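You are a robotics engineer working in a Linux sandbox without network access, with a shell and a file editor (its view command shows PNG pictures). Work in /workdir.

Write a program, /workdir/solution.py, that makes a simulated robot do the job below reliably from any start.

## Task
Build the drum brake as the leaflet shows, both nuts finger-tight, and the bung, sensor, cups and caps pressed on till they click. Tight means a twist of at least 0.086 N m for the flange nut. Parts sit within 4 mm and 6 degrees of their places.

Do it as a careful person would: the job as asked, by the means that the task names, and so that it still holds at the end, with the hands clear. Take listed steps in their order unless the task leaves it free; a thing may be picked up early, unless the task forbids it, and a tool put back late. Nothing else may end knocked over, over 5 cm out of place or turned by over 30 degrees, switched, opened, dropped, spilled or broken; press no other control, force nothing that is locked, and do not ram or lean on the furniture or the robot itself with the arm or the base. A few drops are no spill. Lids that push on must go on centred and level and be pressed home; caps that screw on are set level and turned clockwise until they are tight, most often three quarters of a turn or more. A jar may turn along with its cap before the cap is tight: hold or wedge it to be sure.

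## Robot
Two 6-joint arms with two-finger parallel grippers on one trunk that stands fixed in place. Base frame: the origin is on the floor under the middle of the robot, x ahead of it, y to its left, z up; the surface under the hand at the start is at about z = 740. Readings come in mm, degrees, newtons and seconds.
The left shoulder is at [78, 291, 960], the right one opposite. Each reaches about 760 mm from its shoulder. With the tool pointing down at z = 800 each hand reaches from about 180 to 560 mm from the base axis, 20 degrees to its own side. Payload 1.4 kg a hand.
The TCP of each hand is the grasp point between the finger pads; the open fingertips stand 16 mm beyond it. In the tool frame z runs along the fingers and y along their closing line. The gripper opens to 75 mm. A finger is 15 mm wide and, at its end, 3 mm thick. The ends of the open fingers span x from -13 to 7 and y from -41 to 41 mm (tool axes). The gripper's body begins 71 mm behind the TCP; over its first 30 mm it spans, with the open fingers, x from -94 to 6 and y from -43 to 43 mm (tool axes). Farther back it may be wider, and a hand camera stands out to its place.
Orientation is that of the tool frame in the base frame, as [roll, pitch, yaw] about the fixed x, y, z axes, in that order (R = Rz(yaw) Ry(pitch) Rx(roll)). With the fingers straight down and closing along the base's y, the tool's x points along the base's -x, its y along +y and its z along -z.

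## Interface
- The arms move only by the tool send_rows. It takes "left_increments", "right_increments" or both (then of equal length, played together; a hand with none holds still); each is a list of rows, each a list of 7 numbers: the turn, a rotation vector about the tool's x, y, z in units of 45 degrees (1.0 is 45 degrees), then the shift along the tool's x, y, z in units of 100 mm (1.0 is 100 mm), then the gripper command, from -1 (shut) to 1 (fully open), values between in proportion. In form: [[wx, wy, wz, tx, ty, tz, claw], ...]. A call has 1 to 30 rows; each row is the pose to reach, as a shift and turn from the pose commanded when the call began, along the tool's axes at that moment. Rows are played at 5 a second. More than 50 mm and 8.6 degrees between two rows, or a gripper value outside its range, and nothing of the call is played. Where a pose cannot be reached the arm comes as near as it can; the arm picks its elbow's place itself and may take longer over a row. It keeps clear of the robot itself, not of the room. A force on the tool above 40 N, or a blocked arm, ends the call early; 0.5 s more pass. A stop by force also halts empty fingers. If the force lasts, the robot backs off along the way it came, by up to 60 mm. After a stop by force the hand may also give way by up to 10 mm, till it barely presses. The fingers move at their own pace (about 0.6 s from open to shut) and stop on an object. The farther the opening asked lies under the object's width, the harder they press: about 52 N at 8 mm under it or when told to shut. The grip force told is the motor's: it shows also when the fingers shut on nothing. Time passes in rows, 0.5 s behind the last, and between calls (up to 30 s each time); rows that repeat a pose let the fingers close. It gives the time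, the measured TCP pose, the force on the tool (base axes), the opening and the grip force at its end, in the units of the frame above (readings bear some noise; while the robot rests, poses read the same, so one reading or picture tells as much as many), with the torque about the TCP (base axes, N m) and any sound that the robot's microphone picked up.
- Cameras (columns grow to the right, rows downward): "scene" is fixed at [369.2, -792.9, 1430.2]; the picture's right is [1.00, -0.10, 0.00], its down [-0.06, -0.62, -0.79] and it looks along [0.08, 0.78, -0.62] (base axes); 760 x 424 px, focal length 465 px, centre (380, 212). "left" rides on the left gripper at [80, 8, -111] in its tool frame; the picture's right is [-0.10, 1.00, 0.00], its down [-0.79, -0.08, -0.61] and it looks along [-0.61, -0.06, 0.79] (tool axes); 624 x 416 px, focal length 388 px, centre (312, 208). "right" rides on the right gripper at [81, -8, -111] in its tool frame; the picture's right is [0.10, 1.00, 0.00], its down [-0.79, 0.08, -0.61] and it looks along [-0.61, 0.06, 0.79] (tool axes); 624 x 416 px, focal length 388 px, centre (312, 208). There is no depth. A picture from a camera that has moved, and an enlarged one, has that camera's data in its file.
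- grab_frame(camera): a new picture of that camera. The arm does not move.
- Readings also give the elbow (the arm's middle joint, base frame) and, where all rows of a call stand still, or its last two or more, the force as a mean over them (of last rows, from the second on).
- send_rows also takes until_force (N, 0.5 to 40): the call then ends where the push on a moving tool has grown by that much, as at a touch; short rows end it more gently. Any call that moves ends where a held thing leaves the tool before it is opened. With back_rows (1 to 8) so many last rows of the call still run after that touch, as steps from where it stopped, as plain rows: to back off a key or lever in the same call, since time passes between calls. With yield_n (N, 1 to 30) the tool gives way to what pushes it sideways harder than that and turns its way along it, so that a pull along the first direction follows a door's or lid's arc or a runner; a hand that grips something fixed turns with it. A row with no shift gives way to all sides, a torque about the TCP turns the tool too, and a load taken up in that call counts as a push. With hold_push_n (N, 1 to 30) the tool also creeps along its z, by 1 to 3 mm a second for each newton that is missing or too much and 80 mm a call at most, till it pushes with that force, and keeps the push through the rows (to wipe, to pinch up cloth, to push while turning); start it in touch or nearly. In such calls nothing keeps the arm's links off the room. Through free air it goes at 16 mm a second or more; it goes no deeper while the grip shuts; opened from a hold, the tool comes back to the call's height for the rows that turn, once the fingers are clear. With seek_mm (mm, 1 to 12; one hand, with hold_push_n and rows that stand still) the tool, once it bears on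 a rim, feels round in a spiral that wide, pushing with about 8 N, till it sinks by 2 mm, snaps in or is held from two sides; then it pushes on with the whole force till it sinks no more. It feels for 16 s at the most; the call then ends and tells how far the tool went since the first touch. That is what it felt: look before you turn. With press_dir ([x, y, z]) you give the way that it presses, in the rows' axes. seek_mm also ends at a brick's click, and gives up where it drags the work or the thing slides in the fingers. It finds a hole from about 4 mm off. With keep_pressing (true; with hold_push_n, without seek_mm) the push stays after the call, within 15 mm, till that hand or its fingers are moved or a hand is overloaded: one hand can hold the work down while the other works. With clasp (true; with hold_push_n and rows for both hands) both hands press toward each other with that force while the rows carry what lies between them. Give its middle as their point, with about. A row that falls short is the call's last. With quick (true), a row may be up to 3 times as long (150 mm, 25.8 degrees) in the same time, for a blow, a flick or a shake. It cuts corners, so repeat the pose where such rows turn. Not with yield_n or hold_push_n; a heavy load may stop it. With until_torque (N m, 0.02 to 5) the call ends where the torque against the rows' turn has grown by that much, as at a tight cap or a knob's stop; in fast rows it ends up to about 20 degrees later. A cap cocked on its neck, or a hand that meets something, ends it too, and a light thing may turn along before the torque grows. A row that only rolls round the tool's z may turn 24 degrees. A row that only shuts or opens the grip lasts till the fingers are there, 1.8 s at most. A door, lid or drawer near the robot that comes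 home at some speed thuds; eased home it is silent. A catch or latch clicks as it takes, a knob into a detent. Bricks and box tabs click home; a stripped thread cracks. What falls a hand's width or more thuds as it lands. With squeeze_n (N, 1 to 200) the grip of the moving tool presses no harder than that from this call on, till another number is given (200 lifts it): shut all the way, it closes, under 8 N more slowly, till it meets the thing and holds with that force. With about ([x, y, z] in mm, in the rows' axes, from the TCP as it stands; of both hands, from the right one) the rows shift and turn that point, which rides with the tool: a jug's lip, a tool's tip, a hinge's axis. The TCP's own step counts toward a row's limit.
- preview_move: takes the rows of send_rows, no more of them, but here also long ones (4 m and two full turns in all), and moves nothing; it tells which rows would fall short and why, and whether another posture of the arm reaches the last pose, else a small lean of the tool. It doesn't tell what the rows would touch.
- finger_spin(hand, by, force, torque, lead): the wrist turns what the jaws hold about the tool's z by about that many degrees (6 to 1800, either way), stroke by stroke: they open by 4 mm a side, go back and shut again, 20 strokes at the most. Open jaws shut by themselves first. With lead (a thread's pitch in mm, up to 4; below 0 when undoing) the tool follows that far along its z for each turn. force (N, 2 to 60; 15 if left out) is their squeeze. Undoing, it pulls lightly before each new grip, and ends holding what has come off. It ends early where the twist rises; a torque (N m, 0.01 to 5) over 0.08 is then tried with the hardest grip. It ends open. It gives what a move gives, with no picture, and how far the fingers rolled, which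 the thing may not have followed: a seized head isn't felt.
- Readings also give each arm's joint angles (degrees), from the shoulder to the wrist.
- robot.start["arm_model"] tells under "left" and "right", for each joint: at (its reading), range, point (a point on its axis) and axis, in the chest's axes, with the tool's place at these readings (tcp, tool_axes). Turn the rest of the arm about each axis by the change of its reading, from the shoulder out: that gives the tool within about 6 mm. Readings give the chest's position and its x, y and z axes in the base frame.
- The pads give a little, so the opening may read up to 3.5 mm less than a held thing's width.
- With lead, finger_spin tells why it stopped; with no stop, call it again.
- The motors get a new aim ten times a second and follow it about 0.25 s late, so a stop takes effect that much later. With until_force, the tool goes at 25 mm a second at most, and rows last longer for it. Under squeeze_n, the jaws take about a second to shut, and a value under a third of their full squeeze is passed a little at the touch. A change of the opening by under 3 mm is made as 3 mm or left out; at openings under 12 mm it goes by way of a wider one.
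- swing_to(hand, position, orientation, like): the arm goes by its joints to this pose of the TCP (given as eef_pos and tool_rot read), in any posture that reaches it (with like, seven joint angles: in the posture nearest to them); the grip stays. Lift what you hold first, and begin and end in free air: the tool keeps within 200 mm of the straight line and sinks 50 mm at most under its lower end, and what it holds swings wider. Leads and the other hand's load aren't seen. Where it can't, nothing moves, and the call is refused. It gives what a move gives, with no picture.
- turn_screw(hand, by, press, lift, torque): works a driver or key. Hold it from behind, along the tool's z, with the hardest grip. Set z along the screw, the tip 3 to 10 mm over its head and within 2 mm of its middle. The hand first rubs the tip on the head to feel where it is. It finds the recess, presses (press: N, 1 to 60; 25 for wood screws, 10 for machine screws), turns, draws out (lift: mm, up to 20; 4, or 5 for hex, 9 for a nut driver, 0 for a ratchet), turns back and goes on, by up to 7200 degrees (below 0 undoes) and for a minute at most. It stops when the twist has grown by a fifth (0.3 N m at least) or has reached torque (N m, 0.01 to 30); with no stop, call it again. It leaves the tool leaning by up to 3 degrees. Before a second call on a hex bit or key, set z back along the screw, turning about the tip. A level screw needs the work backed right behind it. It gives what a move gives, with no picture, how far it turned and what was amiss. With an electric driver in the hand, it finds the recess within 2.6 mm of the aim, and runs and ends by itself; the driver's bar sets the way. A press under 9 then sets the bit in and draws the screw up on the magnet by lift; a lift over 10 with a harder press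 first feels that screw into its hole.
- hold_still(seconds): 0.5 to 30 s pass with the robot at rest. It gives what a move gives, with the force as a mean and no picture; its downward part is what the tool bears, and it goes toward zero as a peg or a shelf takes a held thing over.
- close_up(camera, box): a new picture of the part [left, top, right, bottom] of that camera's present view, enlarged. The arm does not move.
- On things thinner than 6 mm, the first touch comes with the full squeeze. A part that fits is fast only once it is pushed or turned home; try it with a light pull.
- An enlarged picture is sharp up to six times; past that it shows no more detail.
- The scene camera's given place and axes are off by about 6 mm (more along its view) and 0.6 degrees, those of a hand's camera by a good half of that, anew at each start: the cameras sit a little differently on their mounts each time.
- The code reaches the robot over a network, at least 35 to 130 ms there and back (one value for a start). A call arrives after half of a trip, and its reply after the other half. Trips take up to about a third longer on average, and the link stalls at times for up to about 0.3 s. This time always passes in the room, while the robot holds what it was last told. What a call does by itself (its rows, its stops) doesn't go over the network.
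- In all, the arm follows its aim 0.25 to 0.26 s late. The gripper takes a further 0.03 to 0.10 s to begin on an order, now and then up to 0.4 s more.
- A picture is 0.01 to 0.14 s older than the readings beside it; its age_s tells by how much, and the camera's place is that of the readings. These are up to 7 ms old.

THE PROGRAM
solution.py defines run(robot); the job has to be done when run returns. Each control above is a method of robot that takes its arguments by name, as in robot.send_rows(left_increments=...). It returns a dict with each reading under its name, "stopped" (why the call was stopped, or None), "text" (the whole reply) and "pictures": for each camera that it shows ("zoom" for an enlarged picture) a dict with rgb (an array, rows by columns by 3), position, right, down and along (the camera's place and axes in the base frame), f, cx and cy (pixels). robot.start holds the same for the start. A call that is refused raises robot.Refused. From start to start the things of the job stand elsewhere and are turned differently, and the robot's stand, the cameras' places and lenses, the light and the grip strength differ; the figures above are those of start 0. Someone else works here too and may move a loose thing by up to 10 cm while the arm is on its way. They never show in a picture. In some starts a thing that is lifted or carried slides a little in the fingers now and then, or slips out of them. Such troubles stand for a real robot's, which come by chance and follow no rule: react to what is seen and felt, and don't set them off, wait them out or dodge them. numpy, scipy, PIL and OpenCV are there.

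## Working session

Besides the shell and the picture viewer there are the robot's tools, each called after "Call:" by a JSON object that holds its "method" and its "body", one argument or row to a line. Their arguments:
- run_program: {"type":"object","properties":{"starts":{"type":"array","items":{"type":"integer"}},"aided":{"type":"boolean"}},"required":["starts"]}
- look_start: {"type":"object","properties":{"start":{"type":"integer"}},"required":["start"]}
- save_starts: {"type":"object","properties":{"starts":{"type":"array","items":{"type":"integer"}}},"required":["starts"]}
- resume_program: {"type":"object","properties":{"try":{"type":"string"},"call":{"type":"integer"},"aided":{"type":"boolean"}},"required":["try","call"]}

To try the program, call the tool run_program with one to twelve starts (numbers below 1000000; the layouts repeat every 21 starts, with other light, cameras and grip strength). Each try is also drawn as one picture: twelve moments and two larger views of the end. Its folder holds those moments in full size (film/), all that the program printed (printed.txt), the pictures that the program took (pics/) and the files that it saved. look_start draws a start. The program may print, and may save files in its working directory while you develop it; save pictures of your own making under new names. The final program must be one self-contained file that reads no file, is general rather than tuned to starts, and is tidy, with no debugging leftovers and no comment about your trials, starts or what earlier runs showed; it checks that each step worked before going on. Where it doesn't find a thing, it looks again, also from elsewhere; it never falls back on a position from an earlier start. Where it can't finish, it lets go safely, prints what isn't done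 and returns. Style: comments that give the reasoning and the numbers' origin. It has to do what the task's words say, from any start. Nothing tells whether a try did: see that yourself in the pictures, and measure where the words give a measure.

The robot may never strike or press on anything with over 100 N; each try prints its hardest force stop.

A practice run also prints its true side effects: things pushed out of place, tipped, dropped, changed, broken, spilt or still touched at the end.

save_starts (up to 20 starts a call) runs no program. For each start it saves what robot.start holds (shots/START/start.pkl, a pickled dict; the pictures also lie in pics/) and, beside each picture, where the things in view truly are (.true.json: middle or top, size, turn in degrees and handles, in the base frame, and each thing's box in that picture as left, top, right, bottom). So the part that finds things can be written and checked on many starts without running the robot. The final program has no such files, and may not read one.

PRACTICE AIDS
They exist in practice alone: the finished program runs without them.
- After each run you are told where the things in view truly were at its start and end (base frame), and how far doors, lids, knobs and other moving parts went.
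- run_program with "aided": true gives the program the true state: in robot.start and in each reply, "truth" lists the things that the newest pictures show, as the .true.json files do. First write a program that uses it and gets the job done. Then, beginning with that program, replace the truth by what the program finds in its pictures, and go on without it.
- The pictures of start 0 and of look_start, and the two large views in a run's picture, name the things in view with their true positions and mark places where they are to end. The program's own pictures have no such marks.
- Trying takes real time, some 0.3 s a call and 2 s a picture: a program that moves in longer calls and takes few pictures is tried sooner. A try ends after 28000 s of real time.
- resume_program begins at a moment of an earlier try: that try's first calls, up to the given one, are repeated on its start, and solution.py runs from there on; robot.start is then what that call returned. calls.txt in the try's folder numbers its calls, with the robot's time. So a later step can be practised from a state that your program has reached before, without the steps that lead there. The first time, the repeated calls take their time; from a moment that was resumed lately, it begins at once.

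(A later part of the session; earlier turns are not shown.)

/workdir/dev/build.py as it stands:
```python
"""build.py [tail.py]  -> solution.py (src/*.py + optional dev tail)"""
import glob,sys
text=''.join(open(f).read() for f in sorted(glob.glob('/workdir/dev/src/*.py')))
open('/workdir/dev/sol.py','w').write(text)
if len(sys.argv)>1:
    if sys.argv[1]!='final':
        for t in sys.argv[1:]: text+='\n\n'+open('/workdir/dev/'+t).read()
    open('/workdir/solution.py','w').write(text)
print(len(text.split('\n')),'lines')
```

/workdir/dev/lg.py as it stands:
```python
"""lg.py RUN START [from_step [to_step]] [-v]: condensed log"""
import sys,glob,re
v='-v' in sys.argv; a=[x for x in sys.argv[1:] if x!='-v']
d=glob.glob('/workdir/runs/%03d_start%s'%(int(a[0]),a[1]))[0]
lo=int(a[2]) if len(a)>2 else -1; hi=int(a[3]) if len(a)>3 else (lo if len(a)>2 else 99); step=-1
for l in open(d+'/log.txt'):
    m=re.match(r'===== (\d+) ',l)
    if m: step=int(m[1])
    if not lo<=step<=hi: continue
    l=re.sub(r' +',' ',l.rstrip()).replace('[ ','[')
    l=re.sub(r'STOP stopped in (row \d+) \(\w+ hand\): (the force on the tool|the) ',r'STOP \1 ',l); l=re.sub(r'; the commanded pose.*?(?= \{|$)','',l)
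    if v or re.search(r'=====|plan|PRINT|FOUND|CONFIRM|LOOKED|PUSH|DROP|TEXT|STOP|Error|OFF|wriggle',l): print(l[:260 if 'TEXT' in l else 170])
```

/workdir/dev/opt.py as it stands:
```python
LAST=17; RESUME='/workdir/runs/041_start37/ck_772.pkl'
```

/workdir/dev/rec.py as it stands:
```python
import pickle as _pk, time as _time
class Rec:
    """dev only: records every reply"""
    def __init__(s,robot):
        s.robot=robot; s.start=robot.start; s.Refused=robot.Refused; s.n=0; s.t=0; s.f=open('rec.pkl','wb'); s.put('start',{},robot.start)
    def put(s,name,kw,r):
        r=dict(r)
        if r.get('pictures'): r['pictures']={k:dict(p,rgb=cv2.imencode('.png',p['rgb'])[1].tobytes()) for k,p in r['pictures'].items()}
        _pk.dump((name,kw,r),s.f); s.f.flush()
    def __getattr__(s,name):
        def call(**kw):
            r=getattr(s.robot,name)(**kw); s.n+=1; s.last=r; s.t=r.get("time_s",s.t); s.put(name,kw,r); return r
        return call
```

```bash
cd /workdir/dev; grep -n "PRINT" ../runs/041_start29/log.txt; python3 lg.py 41 29 9 10 -v | cut -c1-150 | grep -v "see backing" | grep -B100 "PRINT" | head -110
```

```text
981:PRINT 671 hold-down spring: it doesn't go onto its seat
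1537:PRINT 991 The brake is built.
 OFF [-1.8 1.9 18.6 3.5 1.2 -0.4]
597 send r [539.0 -54.3 832.1] r62 tw0.03 f[-4.2 -0.7 -0.6] w15.5
598 wriggle r by [-1.0 -1.0 -9.0] miss [-0.2 0.9 -3.2] 0.4 f[3.3 2.5 0.2] w15.5
 see hold-down q0.67
 OFF [-0.7 3.6 7.8 3.6 0.5 0.4]
600 wriggle r by [0.7 -3.6 -7.8] miss [-1.2 3.1 1.6] 0.6 f[1.1 2.3 0.9] w15.5
 see hold-down q0.65
 OFF [-1.0 4.8 2.7 4.3 0.5 -0.4]
602 glide r by [0.0 0.0 26.3] miss [1.7 -6.0 -1.6] 1.6 f[2.3 0.8 0.2] w15.5 {'until_force': 20.0}
603 glide r by [-1.3 3.2 10.7] miss [0.7 -2.5 -0.4] 0.4 f[-3.4 -0.9 -0.3] w15.5
604 glide r by [-0.7 2.4 -9.6] miss [-0.7 -0.7 1.5] 0.7 f[-3.5 -0.7 0.2] w15.5
 see hold-down q0.67
 OFF [-2.0 -1.1 26.9 -0.6 0.5 0.1]
606 wriggle r by [2.0 1.1 -8.9] miss [0.1 0.1 0.7] 0.1 f[-2.1 -1.7 0.1] w15.5
 see hold-down q0.69
 OFF [-0.3 0.7 18.8 -0.6 0.6 0.1]
608 glide r by [0.3 -0.8 -14.8] miss [-2.7 3.3 13.7] 1.2 f[-3.9 -1.9 -0.4] w15.5 STOP row 4 changed by as much as was asked {'until_force': 12}
609 wriggle r by [2.9 -3.8 -9.0] miss [-0.4 2.6 -0.9] 0.5 f[-2.7 0.6 0.2] w15.5
 see hold-down q0.66
 OFF [-0.8 3.3 7.8 1.0 1.2 0.3]
611 wriggle r by [0.8 -3.3 -7.8] miss [-0.6 3.0 0.2] 0.8 f[-4.1 1.2 0.1] w15.5
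 see hold-down q0.59
 OFF [-1.1 3.9 0.6 1.8 1.3 -0.4]
613 wriggle r by [1.1 -3.9 -0.6] miss [-1.1 3.2 2.0] 0.6 f[1.2 2.6 0.3] w15.5
 see hold-down q0.63
 OFF [-1.2 4.1 2.3 2.4 1.5 -0.1]
615 glide r by [0.0 0.0 26.7] miss [3.3 -6.9 -2.2] 1.9 f[-1.7 -0.7 0.0] w15.5 {'until_force': 20.0}
616 glide r by [-2.6 3.7 10.7] miss [-0.2 -2.6 -3.0] 0.5 f[-0.7 -0.5 -2.0] w15.5
617 glide r by [0.2 2.8 -6.9] miss [-0.0 -2.1 2.5] 0.1 f[1.8 1.1 0.6] w15.5
 see hold-down q0.71
 OFF [0.1 -1.8 29.8 0.3 0.8 0.1]
619 wriggle r by [-0.1 1.8 -11.8] miss [2.1 0.6 0.6] 0.5 f[3.5 1.9 3.5] w15.5
 see hold-down q0.71
 OFF [1.4 1.3 18.2 0.6 0.5 0.1]
621 glide r by [-1.5 -1.4 -14.2] miss [-0.8 4.6 13.0] 2.0 f[-1.5 0.0 1.7] w15.5 STOP row 5 changed by as much as was asked {'until_force': 12}
622 wriggle r by [1.0 -5.6 -9.0] miss [-0.6 4.7 6.4] 1.2 f[1.9 -0.2 9.9] w15.5
 see hold-down q0.71
 OFF [1.7 4.2 18.5 3.8 0.4 0.4]
624 send r [540.2 -53.3 833.5] r62 tw-0.02 f[-4.7 -1.8 2.4] w15.5
625 wriggle r by [-2.3 -2.1 -9.0] miss [0.3 1.6 3.5] 0.9 f[-2.7 -2.0 8.1] w15.5
 see hold-down q0.73
 OFF [2.7 1.7 18.4 4.1 -0.3 0.4]
627 send r [539.6 -55.7 832.5] r62 tw-0.01 f[-3.8 -1.2 2.6] w15.5
628 wriggle r by [-1.9 0.0 -9.0] miss [1.0 -0.7 5.8] 0.3 f[-2.6 -2.2 11.4] w15.5
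 see hold-down q0.72
 OFF [2.6 -0.7 18.2 3.7 -0.6 0.2]
630 send r [537.5 -57.5 833.1] r62 tw0.02 f[-5.2 -1.5 1.2] w15.5
631 glide r by [0.0 0.0 9.8] miss [-1.1 0.1 -4.5] 0.4 f[2.9 -0.2 -1.2] w15.5 {'until_force': 20.0}
632 glide r by [1.1 3.5 13.3] miss [1.4 0.1 4.3] 0.9 f[-1.5 -1.6 -0.6] w15.5
633 glide r by [-1.8 -0.3 -14.4] miss [-2.8 -1.8 -3.7] 1.1 f[4.1 1.5 0.1] w15.5
 see hold-down q0.71
 OFF [-3.1 -2.4 23.3 -0.2 0.2 0.2]
635 wriggle r by [3.0 2.4 -5.3] miss [1.5 0.9 3.0] 0.7 f[-2.4 -1.3 -0.1] w15.5
 see hold-down q0.71
 OFF [1.3 0.8 20.0 -0.0 -0.3 0.3]
637 glide r by [-1.3 -0.8 -16.0] miss [0.1 2.8 14.5] 0.9 f[-4.9 -1.5 -0.4] w15.5 STOP row 4 changed by as much as was asked {'until_force': 12}
638 wriggle r by [-0.1 -3.2 -9.0] miss [-0.5 1.9 5.8] 0.7 f[-4.4 -1.2 7.4] w15.5
 see hold-down q0.72
 OFF [1.1 2.5 17.9 1.6 -0.5 0.1]
640 send r [538.7 -52.1 833.4] r61 tw-0.02 f[1.5 0.3 5.2] w15.5
641 send r [539.3 -53.1 834.9] r61 tw-0.00 f[-3.5 -1.6 -0.8] w15.5
642 wriggle r by [-2.1 -1.4 -9.0] miss [0.1 1.2 4.9] 0.8 f[-3.3 -2.0 6.0] w15.5
 see hold-down q0.72
 OFF [1.6 1.2 17.8 1.7 -1.3 0.2]
644 send r [538.6 -54.1 833.2] r61 tw0.03 f[-1.0 0.3 2.4] w15.5
645 wriggle r by [-1.6 -0.7 -9.0] miss [0.4 1.2 5.9] 0.6 f[-3.6 -1.9 9.5] w15.5
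 see hold-down q0.72
 OFF [1.7 1.1 17.9 2.2 -1.6 0.1]
647 send r [538.6 -53.9 833.6] r61 tw-0.02 f[3.9 0.5 6.5] w15.5
648 send r [535.9 -56.6 834.0] r61 tw-0.01 f[-2.7 -1.0 -0.5] w15.5
649 glide r by [0.0 0.0 9.4] miss [-0.8 -0.4 -2.2] 0.3 f[-1.7 -1.0 -1.0] w15.5 {'until_force': 20.0}
650 glide r by [2.3 2.5 10.2] miss [0.9 0.1 2.4] 0.6 f[-4.2 -2.1 0.1] w15.5
651 glide r by [-1.2 -0.2 -12.4] miss [-3.0 -0.9 -2.4] 0.9 f[1.7 0.8 -0.7] w15.5
 see hold-down q0.70
 OFF [-4.0 -2.0 22.8 0.5 -0.1 0.3]
653 wriggle r by [4.0 1.9 -4.8] miss [1.9 0.7 3.4] 0.6 f[-2.2 -0.7 -0.3] w15.5
 see hold-down q0.72
 OFF [1.3 1.7 21.0 0.7 -0.6 -0.5]
655 glide r by [-1.4 -1.8 16.0] miss [0.3 1.4 -2.5] 0.2 f[-0.6 0.9 -1.5] w15.5
656 glide r by [-0.2 -1.4 -7.5] miss [-1.7 0.1 0.0] 0.4 f[5.3 2.3 -0.8] w15.5
 see hold-down q0.72
 OFF [-2.0 -0.4 26.4 0.5 -0.0 0.5]
658 wriggle r by [1.4 -0.4 -8.4] miss [1.7 -1.0 1.9] 0.7 f[-3.0 -1.0 -0.3] w15.5
 see hold-down q0.72
 OFF [1.5 -2.0 19.2 0.6 -0.7 -0.3]
660 glide r by [-1.6 2.0 -15.2] miss [1.2 -1.5 13.1] 0.3 f[-4.6 -1.5 0.3] w15.5 STOP row 3 changed by as much as was asked {'until_force': 12}
661 wriggle r by [-1.2 1.5 -9.0] miss [0.9 -1.5 6.8] 0.3 f[-3.8 -3.0 11.6] w15.5
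 see hold-down q0.72
 OFF [1.8 0.1 18.5 1.2 -0.9 0.3]
663 send r [538.7 -54.0 833.9] r61 tw-0.01 f[-5.3 -2.5 1.2] w15.5
664 wriggle r by [-1.6 -0.5 -9.0] miss [0.5 0.4 5.5] 0.2 f[1.1 -1.0 11.2] w15.5
 see hold-down q0.72
 OFF [1.5 -0.5 18.5 1.1 -1.1 0.2]
666 send r [537.8 -54.8 834.8] r61 tw0.00 f[-0.5 -0.5 0.8] w15.5
667 wriggle r by [-0.7 0.3 -9.0] miss [-0.8 0.4 4.8] 0.5 f[-4.2 -3.3 10.0] w15.5
 see hold-down q0.71
 OFF [0.4 1.3 18.2 1.5 -1.0 0.3]
669 send r [536.8 -53.8 832.2] r61 tw-0.03 f[-4.5 -2.1 1.6] w15.5
670 glide r by [0.0 0.0 11.2] miss [-0.4 -0.6 -2.6] 0.3 f[-3.2 -1.5 -0.4] w15.5 {'until_force': 20.0}
671 glide r by [0.9 -0.2 10.6] miss [-1.0 -0.2 -3.0] 0.3 f[3.5 0.9 -0.2] w15.5
PRINT 671 hold-down spring: it doesn't go onto its seat
```

```bash
cd /workdir/dev; ls; wc -l src/*; cat mk.sh
```

```text
ba0.py
build.py
c6.py
chk.py
ck.py
cv.py
d1.py
d2.py
d3.py
d4.py
d5.py
d6.py
d7.py
d8.py
d9.py
ds.py
dv.py
e1.py
e2.py
e3.py
e4.py
e5.py
e6.py
ed.py
em.py
em2.py
em3.py
f1.py
f2.py
fitdev.py
fnd.py
fp.py
geo.py
gr.py
j1.py
j2.py
j3.py
j4.py
j5.py
k1.py
k2.py
k3.py
k4.py
k5.py
l1.py
lg.py
m_fix.py
m_shoe.py
m_shoe2.py
m_small.py
m_spr.py
m_tray.py
mk.sh
opt.py
ov.py
p1.py
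p2.py
p3.py
p4.py
p5.py
p6.py
p7.py
p8.py
plt.py
pm.py
pq.py
pq2.py
q1.py
q2.py
q3.py
q4.py
q5.py
rec.py
replay.py
rj.py
rk.py
rm.py
rp.py
rr.py
s1.py
sol.py
src
src_bak30
src_bak32
src_bak35
src_bak36
src_bak41
st.py
st2.py
st3.py
sv.py
sw.py
t.py
t1.py
t2.py
t3.py
t4.py
t5.py
t6.py
u.py
w1.py
w2.py
w3.py
w4.py
x1.py
x2.py
x3.py
xlib.py
   218 src/10_geo.py
   231 src/20_parts.py
   280 src/30_vision.py
   359 src/40_arm.py
   243 src/50_scene.py
   157 src/55_find.py
   237 src/60_plan.py
   385 src/70_job.py
  2110 total
#!/bin/bash
# mk.sh LAST [RESUME_FILE]
cd /workdir/dev; echo "LAST=$1; RESUME='$2'" > opt.py; python3 build.py rec.py opt.py dv.py $3; python3 -m pyflakes ../solution.py 2>/dev/null | head
```

```bash
cd /workdir/dev; cat src/70_job*
```

```text
# ---------------------------------------------------------------- the job

ATTEMPTS = 14        # at one step; a part that has fallen on its head needs five of them
PITCH = 1.25         # of the M8 studs
LAST_ROLL = -108.0   # where a stroke on a nut ends, just short of the wrist's limit
TIGHT = 0.22         # N m: the task's 0.086, the wrist's friction of up to 0.07, and some to spare


def spin_pose(arm, nut, tilt, roll):
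    """The tool's pose on a nut at this place, with the fingertips well above its flange."""
    x, y, _ = nut[:3, 3] - AXES[arm.side]
    return (shift(*nut[:3, 3] + 9 * UP) @ turn(z=np.degrees(np.arctan2(y, x))) @ turn(y=-tilt) @ turn(z=roll)
            @ turn(y=180) @ shift(z=-14))


def strokes_for(arms, stud):
    """The arm, its tilt and its strokes' span for a nut on this stud.

    Strokes by a multiple of 60 degrees meet the flats again. The wrist stands 44 mm beside the tool's axis, so that long
    ones take more reach; within 20 mm of its full stretch, the elbow swings too wildly. The pads put up with a lean of
    a few degrees."""
    for tilt, span, arm in product(range(16), (180, 120, 60), arms):
        if (tilt <= 2 or span == 60) and all(arm.strain(spin_pose(arm, stud, tilt, LAST_ROLL + roll), -20) < np.inf
                                             for roll in range(0, span + 1, 15)):
            return arm, tilt, span
    raise Mishap("its stud is out of reach")


class Job:
    """Moves the parts and builds the brake."""

    def __init__(self, robot):
        self.scene = Scene(robot)
        self.finder = Finder(self.scene)
        self.plan = None   # the latest one

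    # ------------------------------------------------------------ taking and leaving

    def go(self, arm, goal):
        self.scene.use(arm)
        if not arm.travel(goal):
            self.scene.failures.append(goal)
            raise Mishap("the hand didn't get there")

    def pick(self, thing, plan):
        """Takes a part and lifts it, unless it lies so far from where it was believed that the plan no longer holds.
        A part that is only to be towed stays on the table."""
        scene, arm, grasp, self.plan = self.scene, plan.arm, plan.grasp, plan

        def goal(lift, out=1):
            return shift(*plan.way_in * out + lift * UP) @ thing.pose @ plan.first @ grasp.tool

        def give_up(reason):
            if thing.holder:
                thing.pose, thing.holder, arm.load = thing.place @ inv(plan.first), None, None
            scene.failures.append(goal(0, 0))
            arm.open_to(plan.openings[0])
            for lift in (3, above):
                arm.glide(goal(lift), 10)
            self.finder.lose(thing, True)
            raise Mishap(reason)

        def check(quality):
            if quality < SEEN:
                self.finder.mirages.append((thing.kind, thing.middle))
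                self.finder.lose(thing, False)
                raise Mishap("it isn't where it was seen")

        arm.set_width(plan.openings[0])
        above = thing.corners[:, 2].max() + 6 - apply(goal(0), FINGER_SIDE)[:, 2].min()
        self.go(arm, goal(above + 12) @ shift(z=-22))   # back along the tool, so that a tilted camera has it in view
        check(scene.look(arm, [thing], thing.corners, NUDGED))
        if norm(thing.corners - apply(plan.start, thing.kind.shape.corners)).max() > 12:
            return False
        arm.glide(goal(above))
        check(scene.look(arm, [thing], thing.corners, NUDGED) + 0.1)   # the fingers now hide some of it
        arm.settle(goal(above), 3, 4)
        for out in (1, 0) if plan.way_in.any() else (0,):
            if arm.glide(arm.steady(goal(0.5, out), 1), 5, until_force=TOUCH) and arm.short_of(goal(0, out)) > 3.5:
                give_up("something is in the fingers' way")
        arm.settle(goal(0, 0), 2, 0.9)
        arm.open_to(0)
        if not -4.5 < arm.width - grasp.grip.width < 2:
            give_up("the fingers didn't get hold of it")
        # The fingers have pushed it into line; along them it is where it was seen.
        point, start, plan.start = grasp.grip.point, arm.tool, thing.pose
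        held = apply(inv(start) @ thing.pose @ plan.first, point) * (1, 0, 1)
        thing.restart(shift(*held - apply(inv(grasp.tool), point)) @ inv(grasp.tool), 1, 0.3, 1, 0.7, 1, 0.7)
        thing.holder, arm.load, arm.gripped = arm, thing, arm.width
        for lift, step in [(2, 10)] * int(plan.way_out.any()) + [(40, 20)] * (not plan.towed):
            raised = shift(*plan.way_out + lift * UP) @ start
            if arm.glide(raised, step, until_force=PULL) and arm.short_of(raised) > 12:
                give_up("it is stuck")
        scene.look(arm, [thing], thing.corners, SLID)
        return True

    def release(self, thing, plan, fall):
        arm, place = plan.arm, thing.place
        self.scene.belief.tie(thing.rows, thing.slope(), spread(0.5, 0.5, 0.7, 1, 1, 0.5))
        thing.pose, thing.holder, arm.load = shift(z=-fall) @ place @ inv(plan.last), None, None
        thing.belief.tie(thing.rows, thing.belief.widen(thing.rows, carry(plan.last)), np.zeros((6, 6)))
        arm.open_to(plan.openings[1])
        arm.glide(shift(z=45) @ arm.tool, 15)

    def set_down(self, thing, plan):
        """Stands a held part on the table. The touch tells the height better than the arm does."""
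        scene, arm = self.scene, plan.arm

        def goal(lift):
            return shift(z=lift) @ plan.goal @ plan.last @ inv(thing.pose)

        if not plan.towed:
            self.go(arm, goal(20))
            scene.look(arm, [scene.plate, thing], None, SLID)
            arm.glide(goal(6), 8)
            arm.glide(arm.steady(goal(-10), 1), 4, until_force=6)
        self.release(thing, plan, 0)
        thing.restart(levelled(thing.pose, plan.goal), 3, 3, 0.3, 0.2, 0.2, 3)
        scene.look(arm, [thing], thing.corners)

    # ------------------------------------------------------------ fitting

    def carriers(self, kind, seat):
        """The seated parts whose pins it goes onto, each with its pin's place in the plate's frame."""
        return [(thing, np.array([x, y, seat[2] + kind.travel])) for carrier, x, y in kind.pegs
                for thing in self.scene.things if thing.kind is carrier and norm(np.subtract((x, y), seat[:2])) < kind.size]

    def seat_of(self, kind, seat):
        """Where a part belongs: as in the leaflet, but following the pins that it goes onto."""
        plate, pose = self.scene.plate.pose, shift(*seat)
        pins = [(pin, apply(inv(plate) @ thing.pose, pin - thing.seat)) for thing, pin in self.carriers(kind, seat)]
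        if pins:
            drawn, found = (np.array(points) * (1, 1, 0) for points in zip(*pins))
            lines = [complex(*(points[-1] - points[0])[:2]) for points in (drawn, found)]
            yaw = np.angle(lines[1] * lines[0].conjugate(), deg=True)
            pose = shift(*found.mean(0)) @ turn(z=yaw) @ shift(*-drawn.mean(0)) @ pose
        return plate @ pose

    def sits(self, thing, seat, more=0.0):
        """Whether all of a part is within the task's 4 mm of its seat, down on it or but so much higher, and level. For
        a small one, its axis tells."""
        kind, off = thing.kind, inv(self.seat_of(thing.kind, seat)) @ thing.pose
        points = kind.shape.corners if kind.size > 20 else np.outer((0, 2), kind.middle)
        misses = [apply(off @ turned, points) - points for turned in kind.turns(360)]
        return (off[2, 3] < kind.highest + more and (kind.size < 20 or lean(off) < 4) and any(
            norm(miss[:, :2]).max() < 4 and np.abs(miss[:, 2]).max() < max(kind.highest, 3.2) + more for miss in misses))

    def push_home(self, thing):
        """Presses on a part's top with the shut fingers. Tells whether it clicked."""
        scene, arm = self.scene, self.scene.arm
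        rot = shift(*-arm.tool[:3, 3]) @ arm.tool
        tip = min(apply(rot, FINGER_SIDE), key=lambda point: point[2])

        def goal(lift):
            return shift(*apply(thing.pose, (0, 0, 2 * thing.kind.middle[2])) - tip + lift * UP) @ rot

        arm.open_to(18 if thing.kind is CUP else 0)   # a cup's rim is pressed on both sides of the pin
        arm.glide(goal(8))
        scene.look(arm, [scene.plate, thing], thing.corners)
        arm.glide(goal(-2), 3)
        clicked = arm.press()
        arm.glide(goal(30), 15)
        return clicked

    def screw_home(self, thing, seat):
        """Spins a nut that stands on its stud down, stroke by stroke, till it is tight on its seat."""
        scene, trim = self.scene, np.zeros(3)
        arm, tilt, span = strokes_for(scene.arms, self.seat_of(NUT, seat))

        def height():
            return (thing.pose - self.seat_of(NUT, seat))[2, 3]

        def goal(roll, lift=0.0):
            return spin_pose(arm, shift(z=max(height(), 0) + lift) @ self.seat_of(NUT, seat), tilt, roll)

        def rolled():
            return stance_of(arm.side, arm.tool @ inv(arm.bend))[5]

        def roll_to(last, step, **options):
            rolls = np.linspace(rolled(), last, int(np.ceil(abs(last - rolled()) / step)) + 1)[1:]
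            return arm.send([shift(*trim) @ pose_of(arm.side, arm.stance_for(goal(roll))) for roll in rolls],
                            quick=step > ROW_TURN, **options)

        def resists():
            """A stop may come from the joints' friction, so the twist is read at rest. It grows by 0.02 N m a degree."""
            for _ in range(4):
                if rolled() > LAST_ROLL - 2:
                    arm.send([arm.command @ turn(z=4)] * 3)
                if arm.twist > TIGHT:
                    return True
            return False

        first, pace = LAST_ROLL + span, min(span / 6, 15)
        arm.set_width(23)
        self.go(arm, goal(first, 20))
        scene.look(arm, [scene.plate, thing], thing.corners)
        arm.glide(goal(first), 5, until_force=TOUCH)
        trim += (arm.command - arm.reading)[:3, 3]
        for stroke in range(1, 10 * 360 // span):   # it takes six turns
            trim += np.clip(0.5 * (goal(first) - arm.tool)[:3, 3], -1.5, 1.5)
            arm.open_to(0)
            if arm.width < 10.5:
                raise Mishap("the fingers have ridden up on it")
            near = height() < 1 + PITCH * span / 360
            tight = near and stroke > 1 and arm.twist > TIGHT / 2 and resists()
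            for _ in range(12):
                if tight or rolled() < LAST_ROLL + 10 or not roll_to(LAST_ROLL, 7 if near else pace, until_torque=0.13):
                    break
                tight = resists()
            arm.open_to(23)
            turned = first - rolled()
            thing.pose = shift(z=-min(PITCH * turned / 360, max(height(), 0))) @ thing.pose @ turn(z=-turned)
            thing.doubt(0.05, 0.05, 0.2, 0.05, 0.05, 10)
            if not tight:
                roll_to(first, pace)
            if near or tight or stroke * span % 360 == 0:
                scene.look(arm, [scene.plate, thing], thing.corners)
            if tight:
                break
        arm.glide(shift(z=30) @ arm.tool, 10)
        thing.fast = tight and height() < 2.5
        if not thing.fast and height() < 4:   # too far down the thread to be taken off
            raise Mishap("it isn't tight yet")

    def put(self, thing, plan, seat):
        """Lowers a held part onto its seat by eye, presses it home if it is to click, and lets it go."""
        scene, arm, kind = self.scene, plan.arm, thing.kind
        carriers = list(dict.fromkeys(thing for thing, _ in self.carriers(kind, seat)))
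        trim = np.zeros(3)

        def height():
            return (thing.place - self.seat_of(kind, seat))[2, 3]

        def miss():
            return (thing.place - self.seat_of(kind, seat))[:3, 3] * (1, 1, 0)

        def goal(lift):
            """Down among the pins, the hand isn't swung about for a small part's lean."""
            tool = shift(z=lift) @ self.seat_of(kind, seat) @ plan.last @ inv(thing.pose)
            within = 90 if kind.size < 20 and height() < kind.travel - 2 else np.degrees(0.4 / kind.size)
            return arm.steady(tool, within, thing.pose[:3, 3])

        def look():
            points = np.r_[thing.corners, apply(self.seat_of(kind, seat) @ plan.last, kind.shape.corners)]
            return scene.look(arm, [scene.plate, *carriers, thing], points, SLID)

        def has_room():
            width, last = plan.grasp.grip.width, goal(kind.drop)
            return (arm.strain(last, 4, 5) < np.inf
                    and clearance(last, Site(scene, thing, plan.goal, True).points, width, width + 2) > -1)

        def sinks():
            """Works it down its pins, pushing with no more than about 13 N. Tells whether it got there."""
            arm.glide(goal(kind.drop + 2), 6, until_force=12)
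            for _ in range(3):
                arm.wriggle(goal(max(kind.drop, height() - 7) - 2), 0.8, 6, 0.5, thing.middle)
                look()
                down = kind.clicks or height() < kind.drop + 3
                if down and (norm(miss()) < 1.5 or kind.screws) or norm(miss()) > 5:
                    break
                arm.ease()
            return down and norm(miss()) < 3.5

        for carrier in carriers:   # they have some play
            carrier.doubt(0.3, 0.3, 0.05, 0.05, 0.05, 0.3)
        self.go(arm, goal(kind.travel + 16))
        arm.sounds = ""
        scene.look(arm, [scene.plate, *carriers, thing], None, SLID)
        for attempt in range(7):
            arm.glide(goal(kind.travel + 4), 8)
            if look() < 0.3 or not has_room():
                raise Mishap("it has slid too far in the fingers")
            arm.wriggle(shift(*trim) @ goal(kind.travel - 5), 1 + 0.2 * attempt, 9)
            look()
            if height() > kind.travel - 2 and not (kind.clicks and norm(miss()) < 0.9):
                trim -= np.clip(0.4 * miss(), -1.5, 1.5)   # on its way down, the arm strays the same way each time
            elif norm(miss()) < 5 and (kind.clicks and height() < 6 or sinks()):
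                break
            if height() < kind.travel - 2:
                arm.glide(shift(z=kind.travel + 6 - height()) @ arm.tool, 8, until_force=PULL)
            arm.glide(goal(kind.travel + 14), 8)
        else:
            scene.failures.append(goal(kind.drop))
            raise Mishap("it doesn't go onto its seat")
        thing.fast = kind.clicks and arm.press(28)
        arm.ease()
        look()
        self.release(thing, plan, 0 if kind.fastens and not thing.fast else height())
        seen = look() > 0.55
        if seen and kind.clicks and not thing.fast and self.sits(thing, seat, kind.travel - 3):
            thing.fast = self.push_home(thing)
        if not (thing.fast or seen and self.sits(thing, seat) or self.finder.confirm(thing, SLID)):
            self.finder.lose(thing, True)
            raise Mishap("it didn't stay on its seat")

    # ------------------------------------------------------------ step by step

    def loose(self, kind):
        return [thing for thing in self.scene.things if thing.kind is kind and not thing.seat]

    def empty_hand(self):
        """Puts down what is still held after a mishap, or takes note that it has fallen."""
        for thing in [thing for thing in self.scene.things if thing.holder]:
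            if thing.holder.load:
                self.set_down(thing, plan_retreat(self.scene, thing, self.plan))
            else:
                self.finder.lose(thing, True)

    def advance(self, kind, seat):
        """Makes the next move that brings a part of this kind nearer to this seat."""
        scene, goal = self.scene, shift(z=kind.drop) @ self.seat_of(kind, seat)
        plans = [(plan_step(scene, thing, goal), thing) for thing in self.loose(kind)]
        # What has fallen on the plate may be in the way, so it goes first.
        plan, thing = min([one for one in plans if one[0]], default=(None, None),
                          key=lambda one: (not scene.on_plate(one[1].middle), one[0].cost))
        if not plan:
            plan, thing = plan_way_out(scene, plans[0][1])
        if not plan:   # it may have been seen wrongly
            self.finder.mirages.append((kind, thing.middle))
            self.finder.lose(thing, True)
            raise Mishap("there is no way to take it")
        if self.pick(thing, plan):
            if plan.goal is goal:
                self.put(thing, plan, seat)
            else:
                self.set_down(thing, plan)

    def fit(self, kind, seat):
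        """Brings a part of this kind to this seat, whatever happens on the way. Tells whether it worked."""
        for _ in range(ATTEMPTS):
            try:
                self.empty_hand()
                if not self.loose(kind) and kind not in self.finder.clues:
                    self.finder.look_for(kind)
                for lost in list(self.finder.clues):
                    self.finder.look_for(lost)
                for thing in self.loose(kind):
                    if kind.screws and self.sits(thing, seat):
                        self.screw_home(thing, seat)
                    if thing.fast if kind.fastens else self.sits(thing, seat):
                        thing.seat = seat
                        return True
                if not self.loose(kind):
                    break
                self.advance(kind, seat)
            except Mishap as mishap:
                print(f"{kind.name}: {mishap}")
        return False

    def open_steps(self):
        done = [(thing.kind, thing.seat) for thing in self.scene.things]
        return [(kind, seat) for kind in STEPS for seat in kind.seats if (kind, seat) not in done]

    def build(self):
        """Takes the steps in their order, as far as they work."""
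        self.finder.find_plate()
        self.finder.survey()
        for kind, seat in self.open_steps():
            if not self.fit(kind, seat):
                raise Mishap(f"the {kind.name} couldn't be fitted")

    def withdraw(self):
        """Leaves the hands empty and clear of the work."""
        arm = self.scene.arm
        with suppress(Mishap):
            self.empty_hand()
        with suppress(Mishap):
            if arm.load:
                arm.load = None
                arm.open_to(arm.width + 10)
            self.scene.park(arm)


def run(robot):
    job = Job(robot)
    try:
        job.build()
    except Mishap as mishap:
        print(f"Stopped: {mishap}.")
    finally:
        job.withdraw()
    left = [kind.name for kind, _ in job.open_steps()]
    print(f"Not fitted: {', '.join(left)}." if left else "The brake is built.")
```

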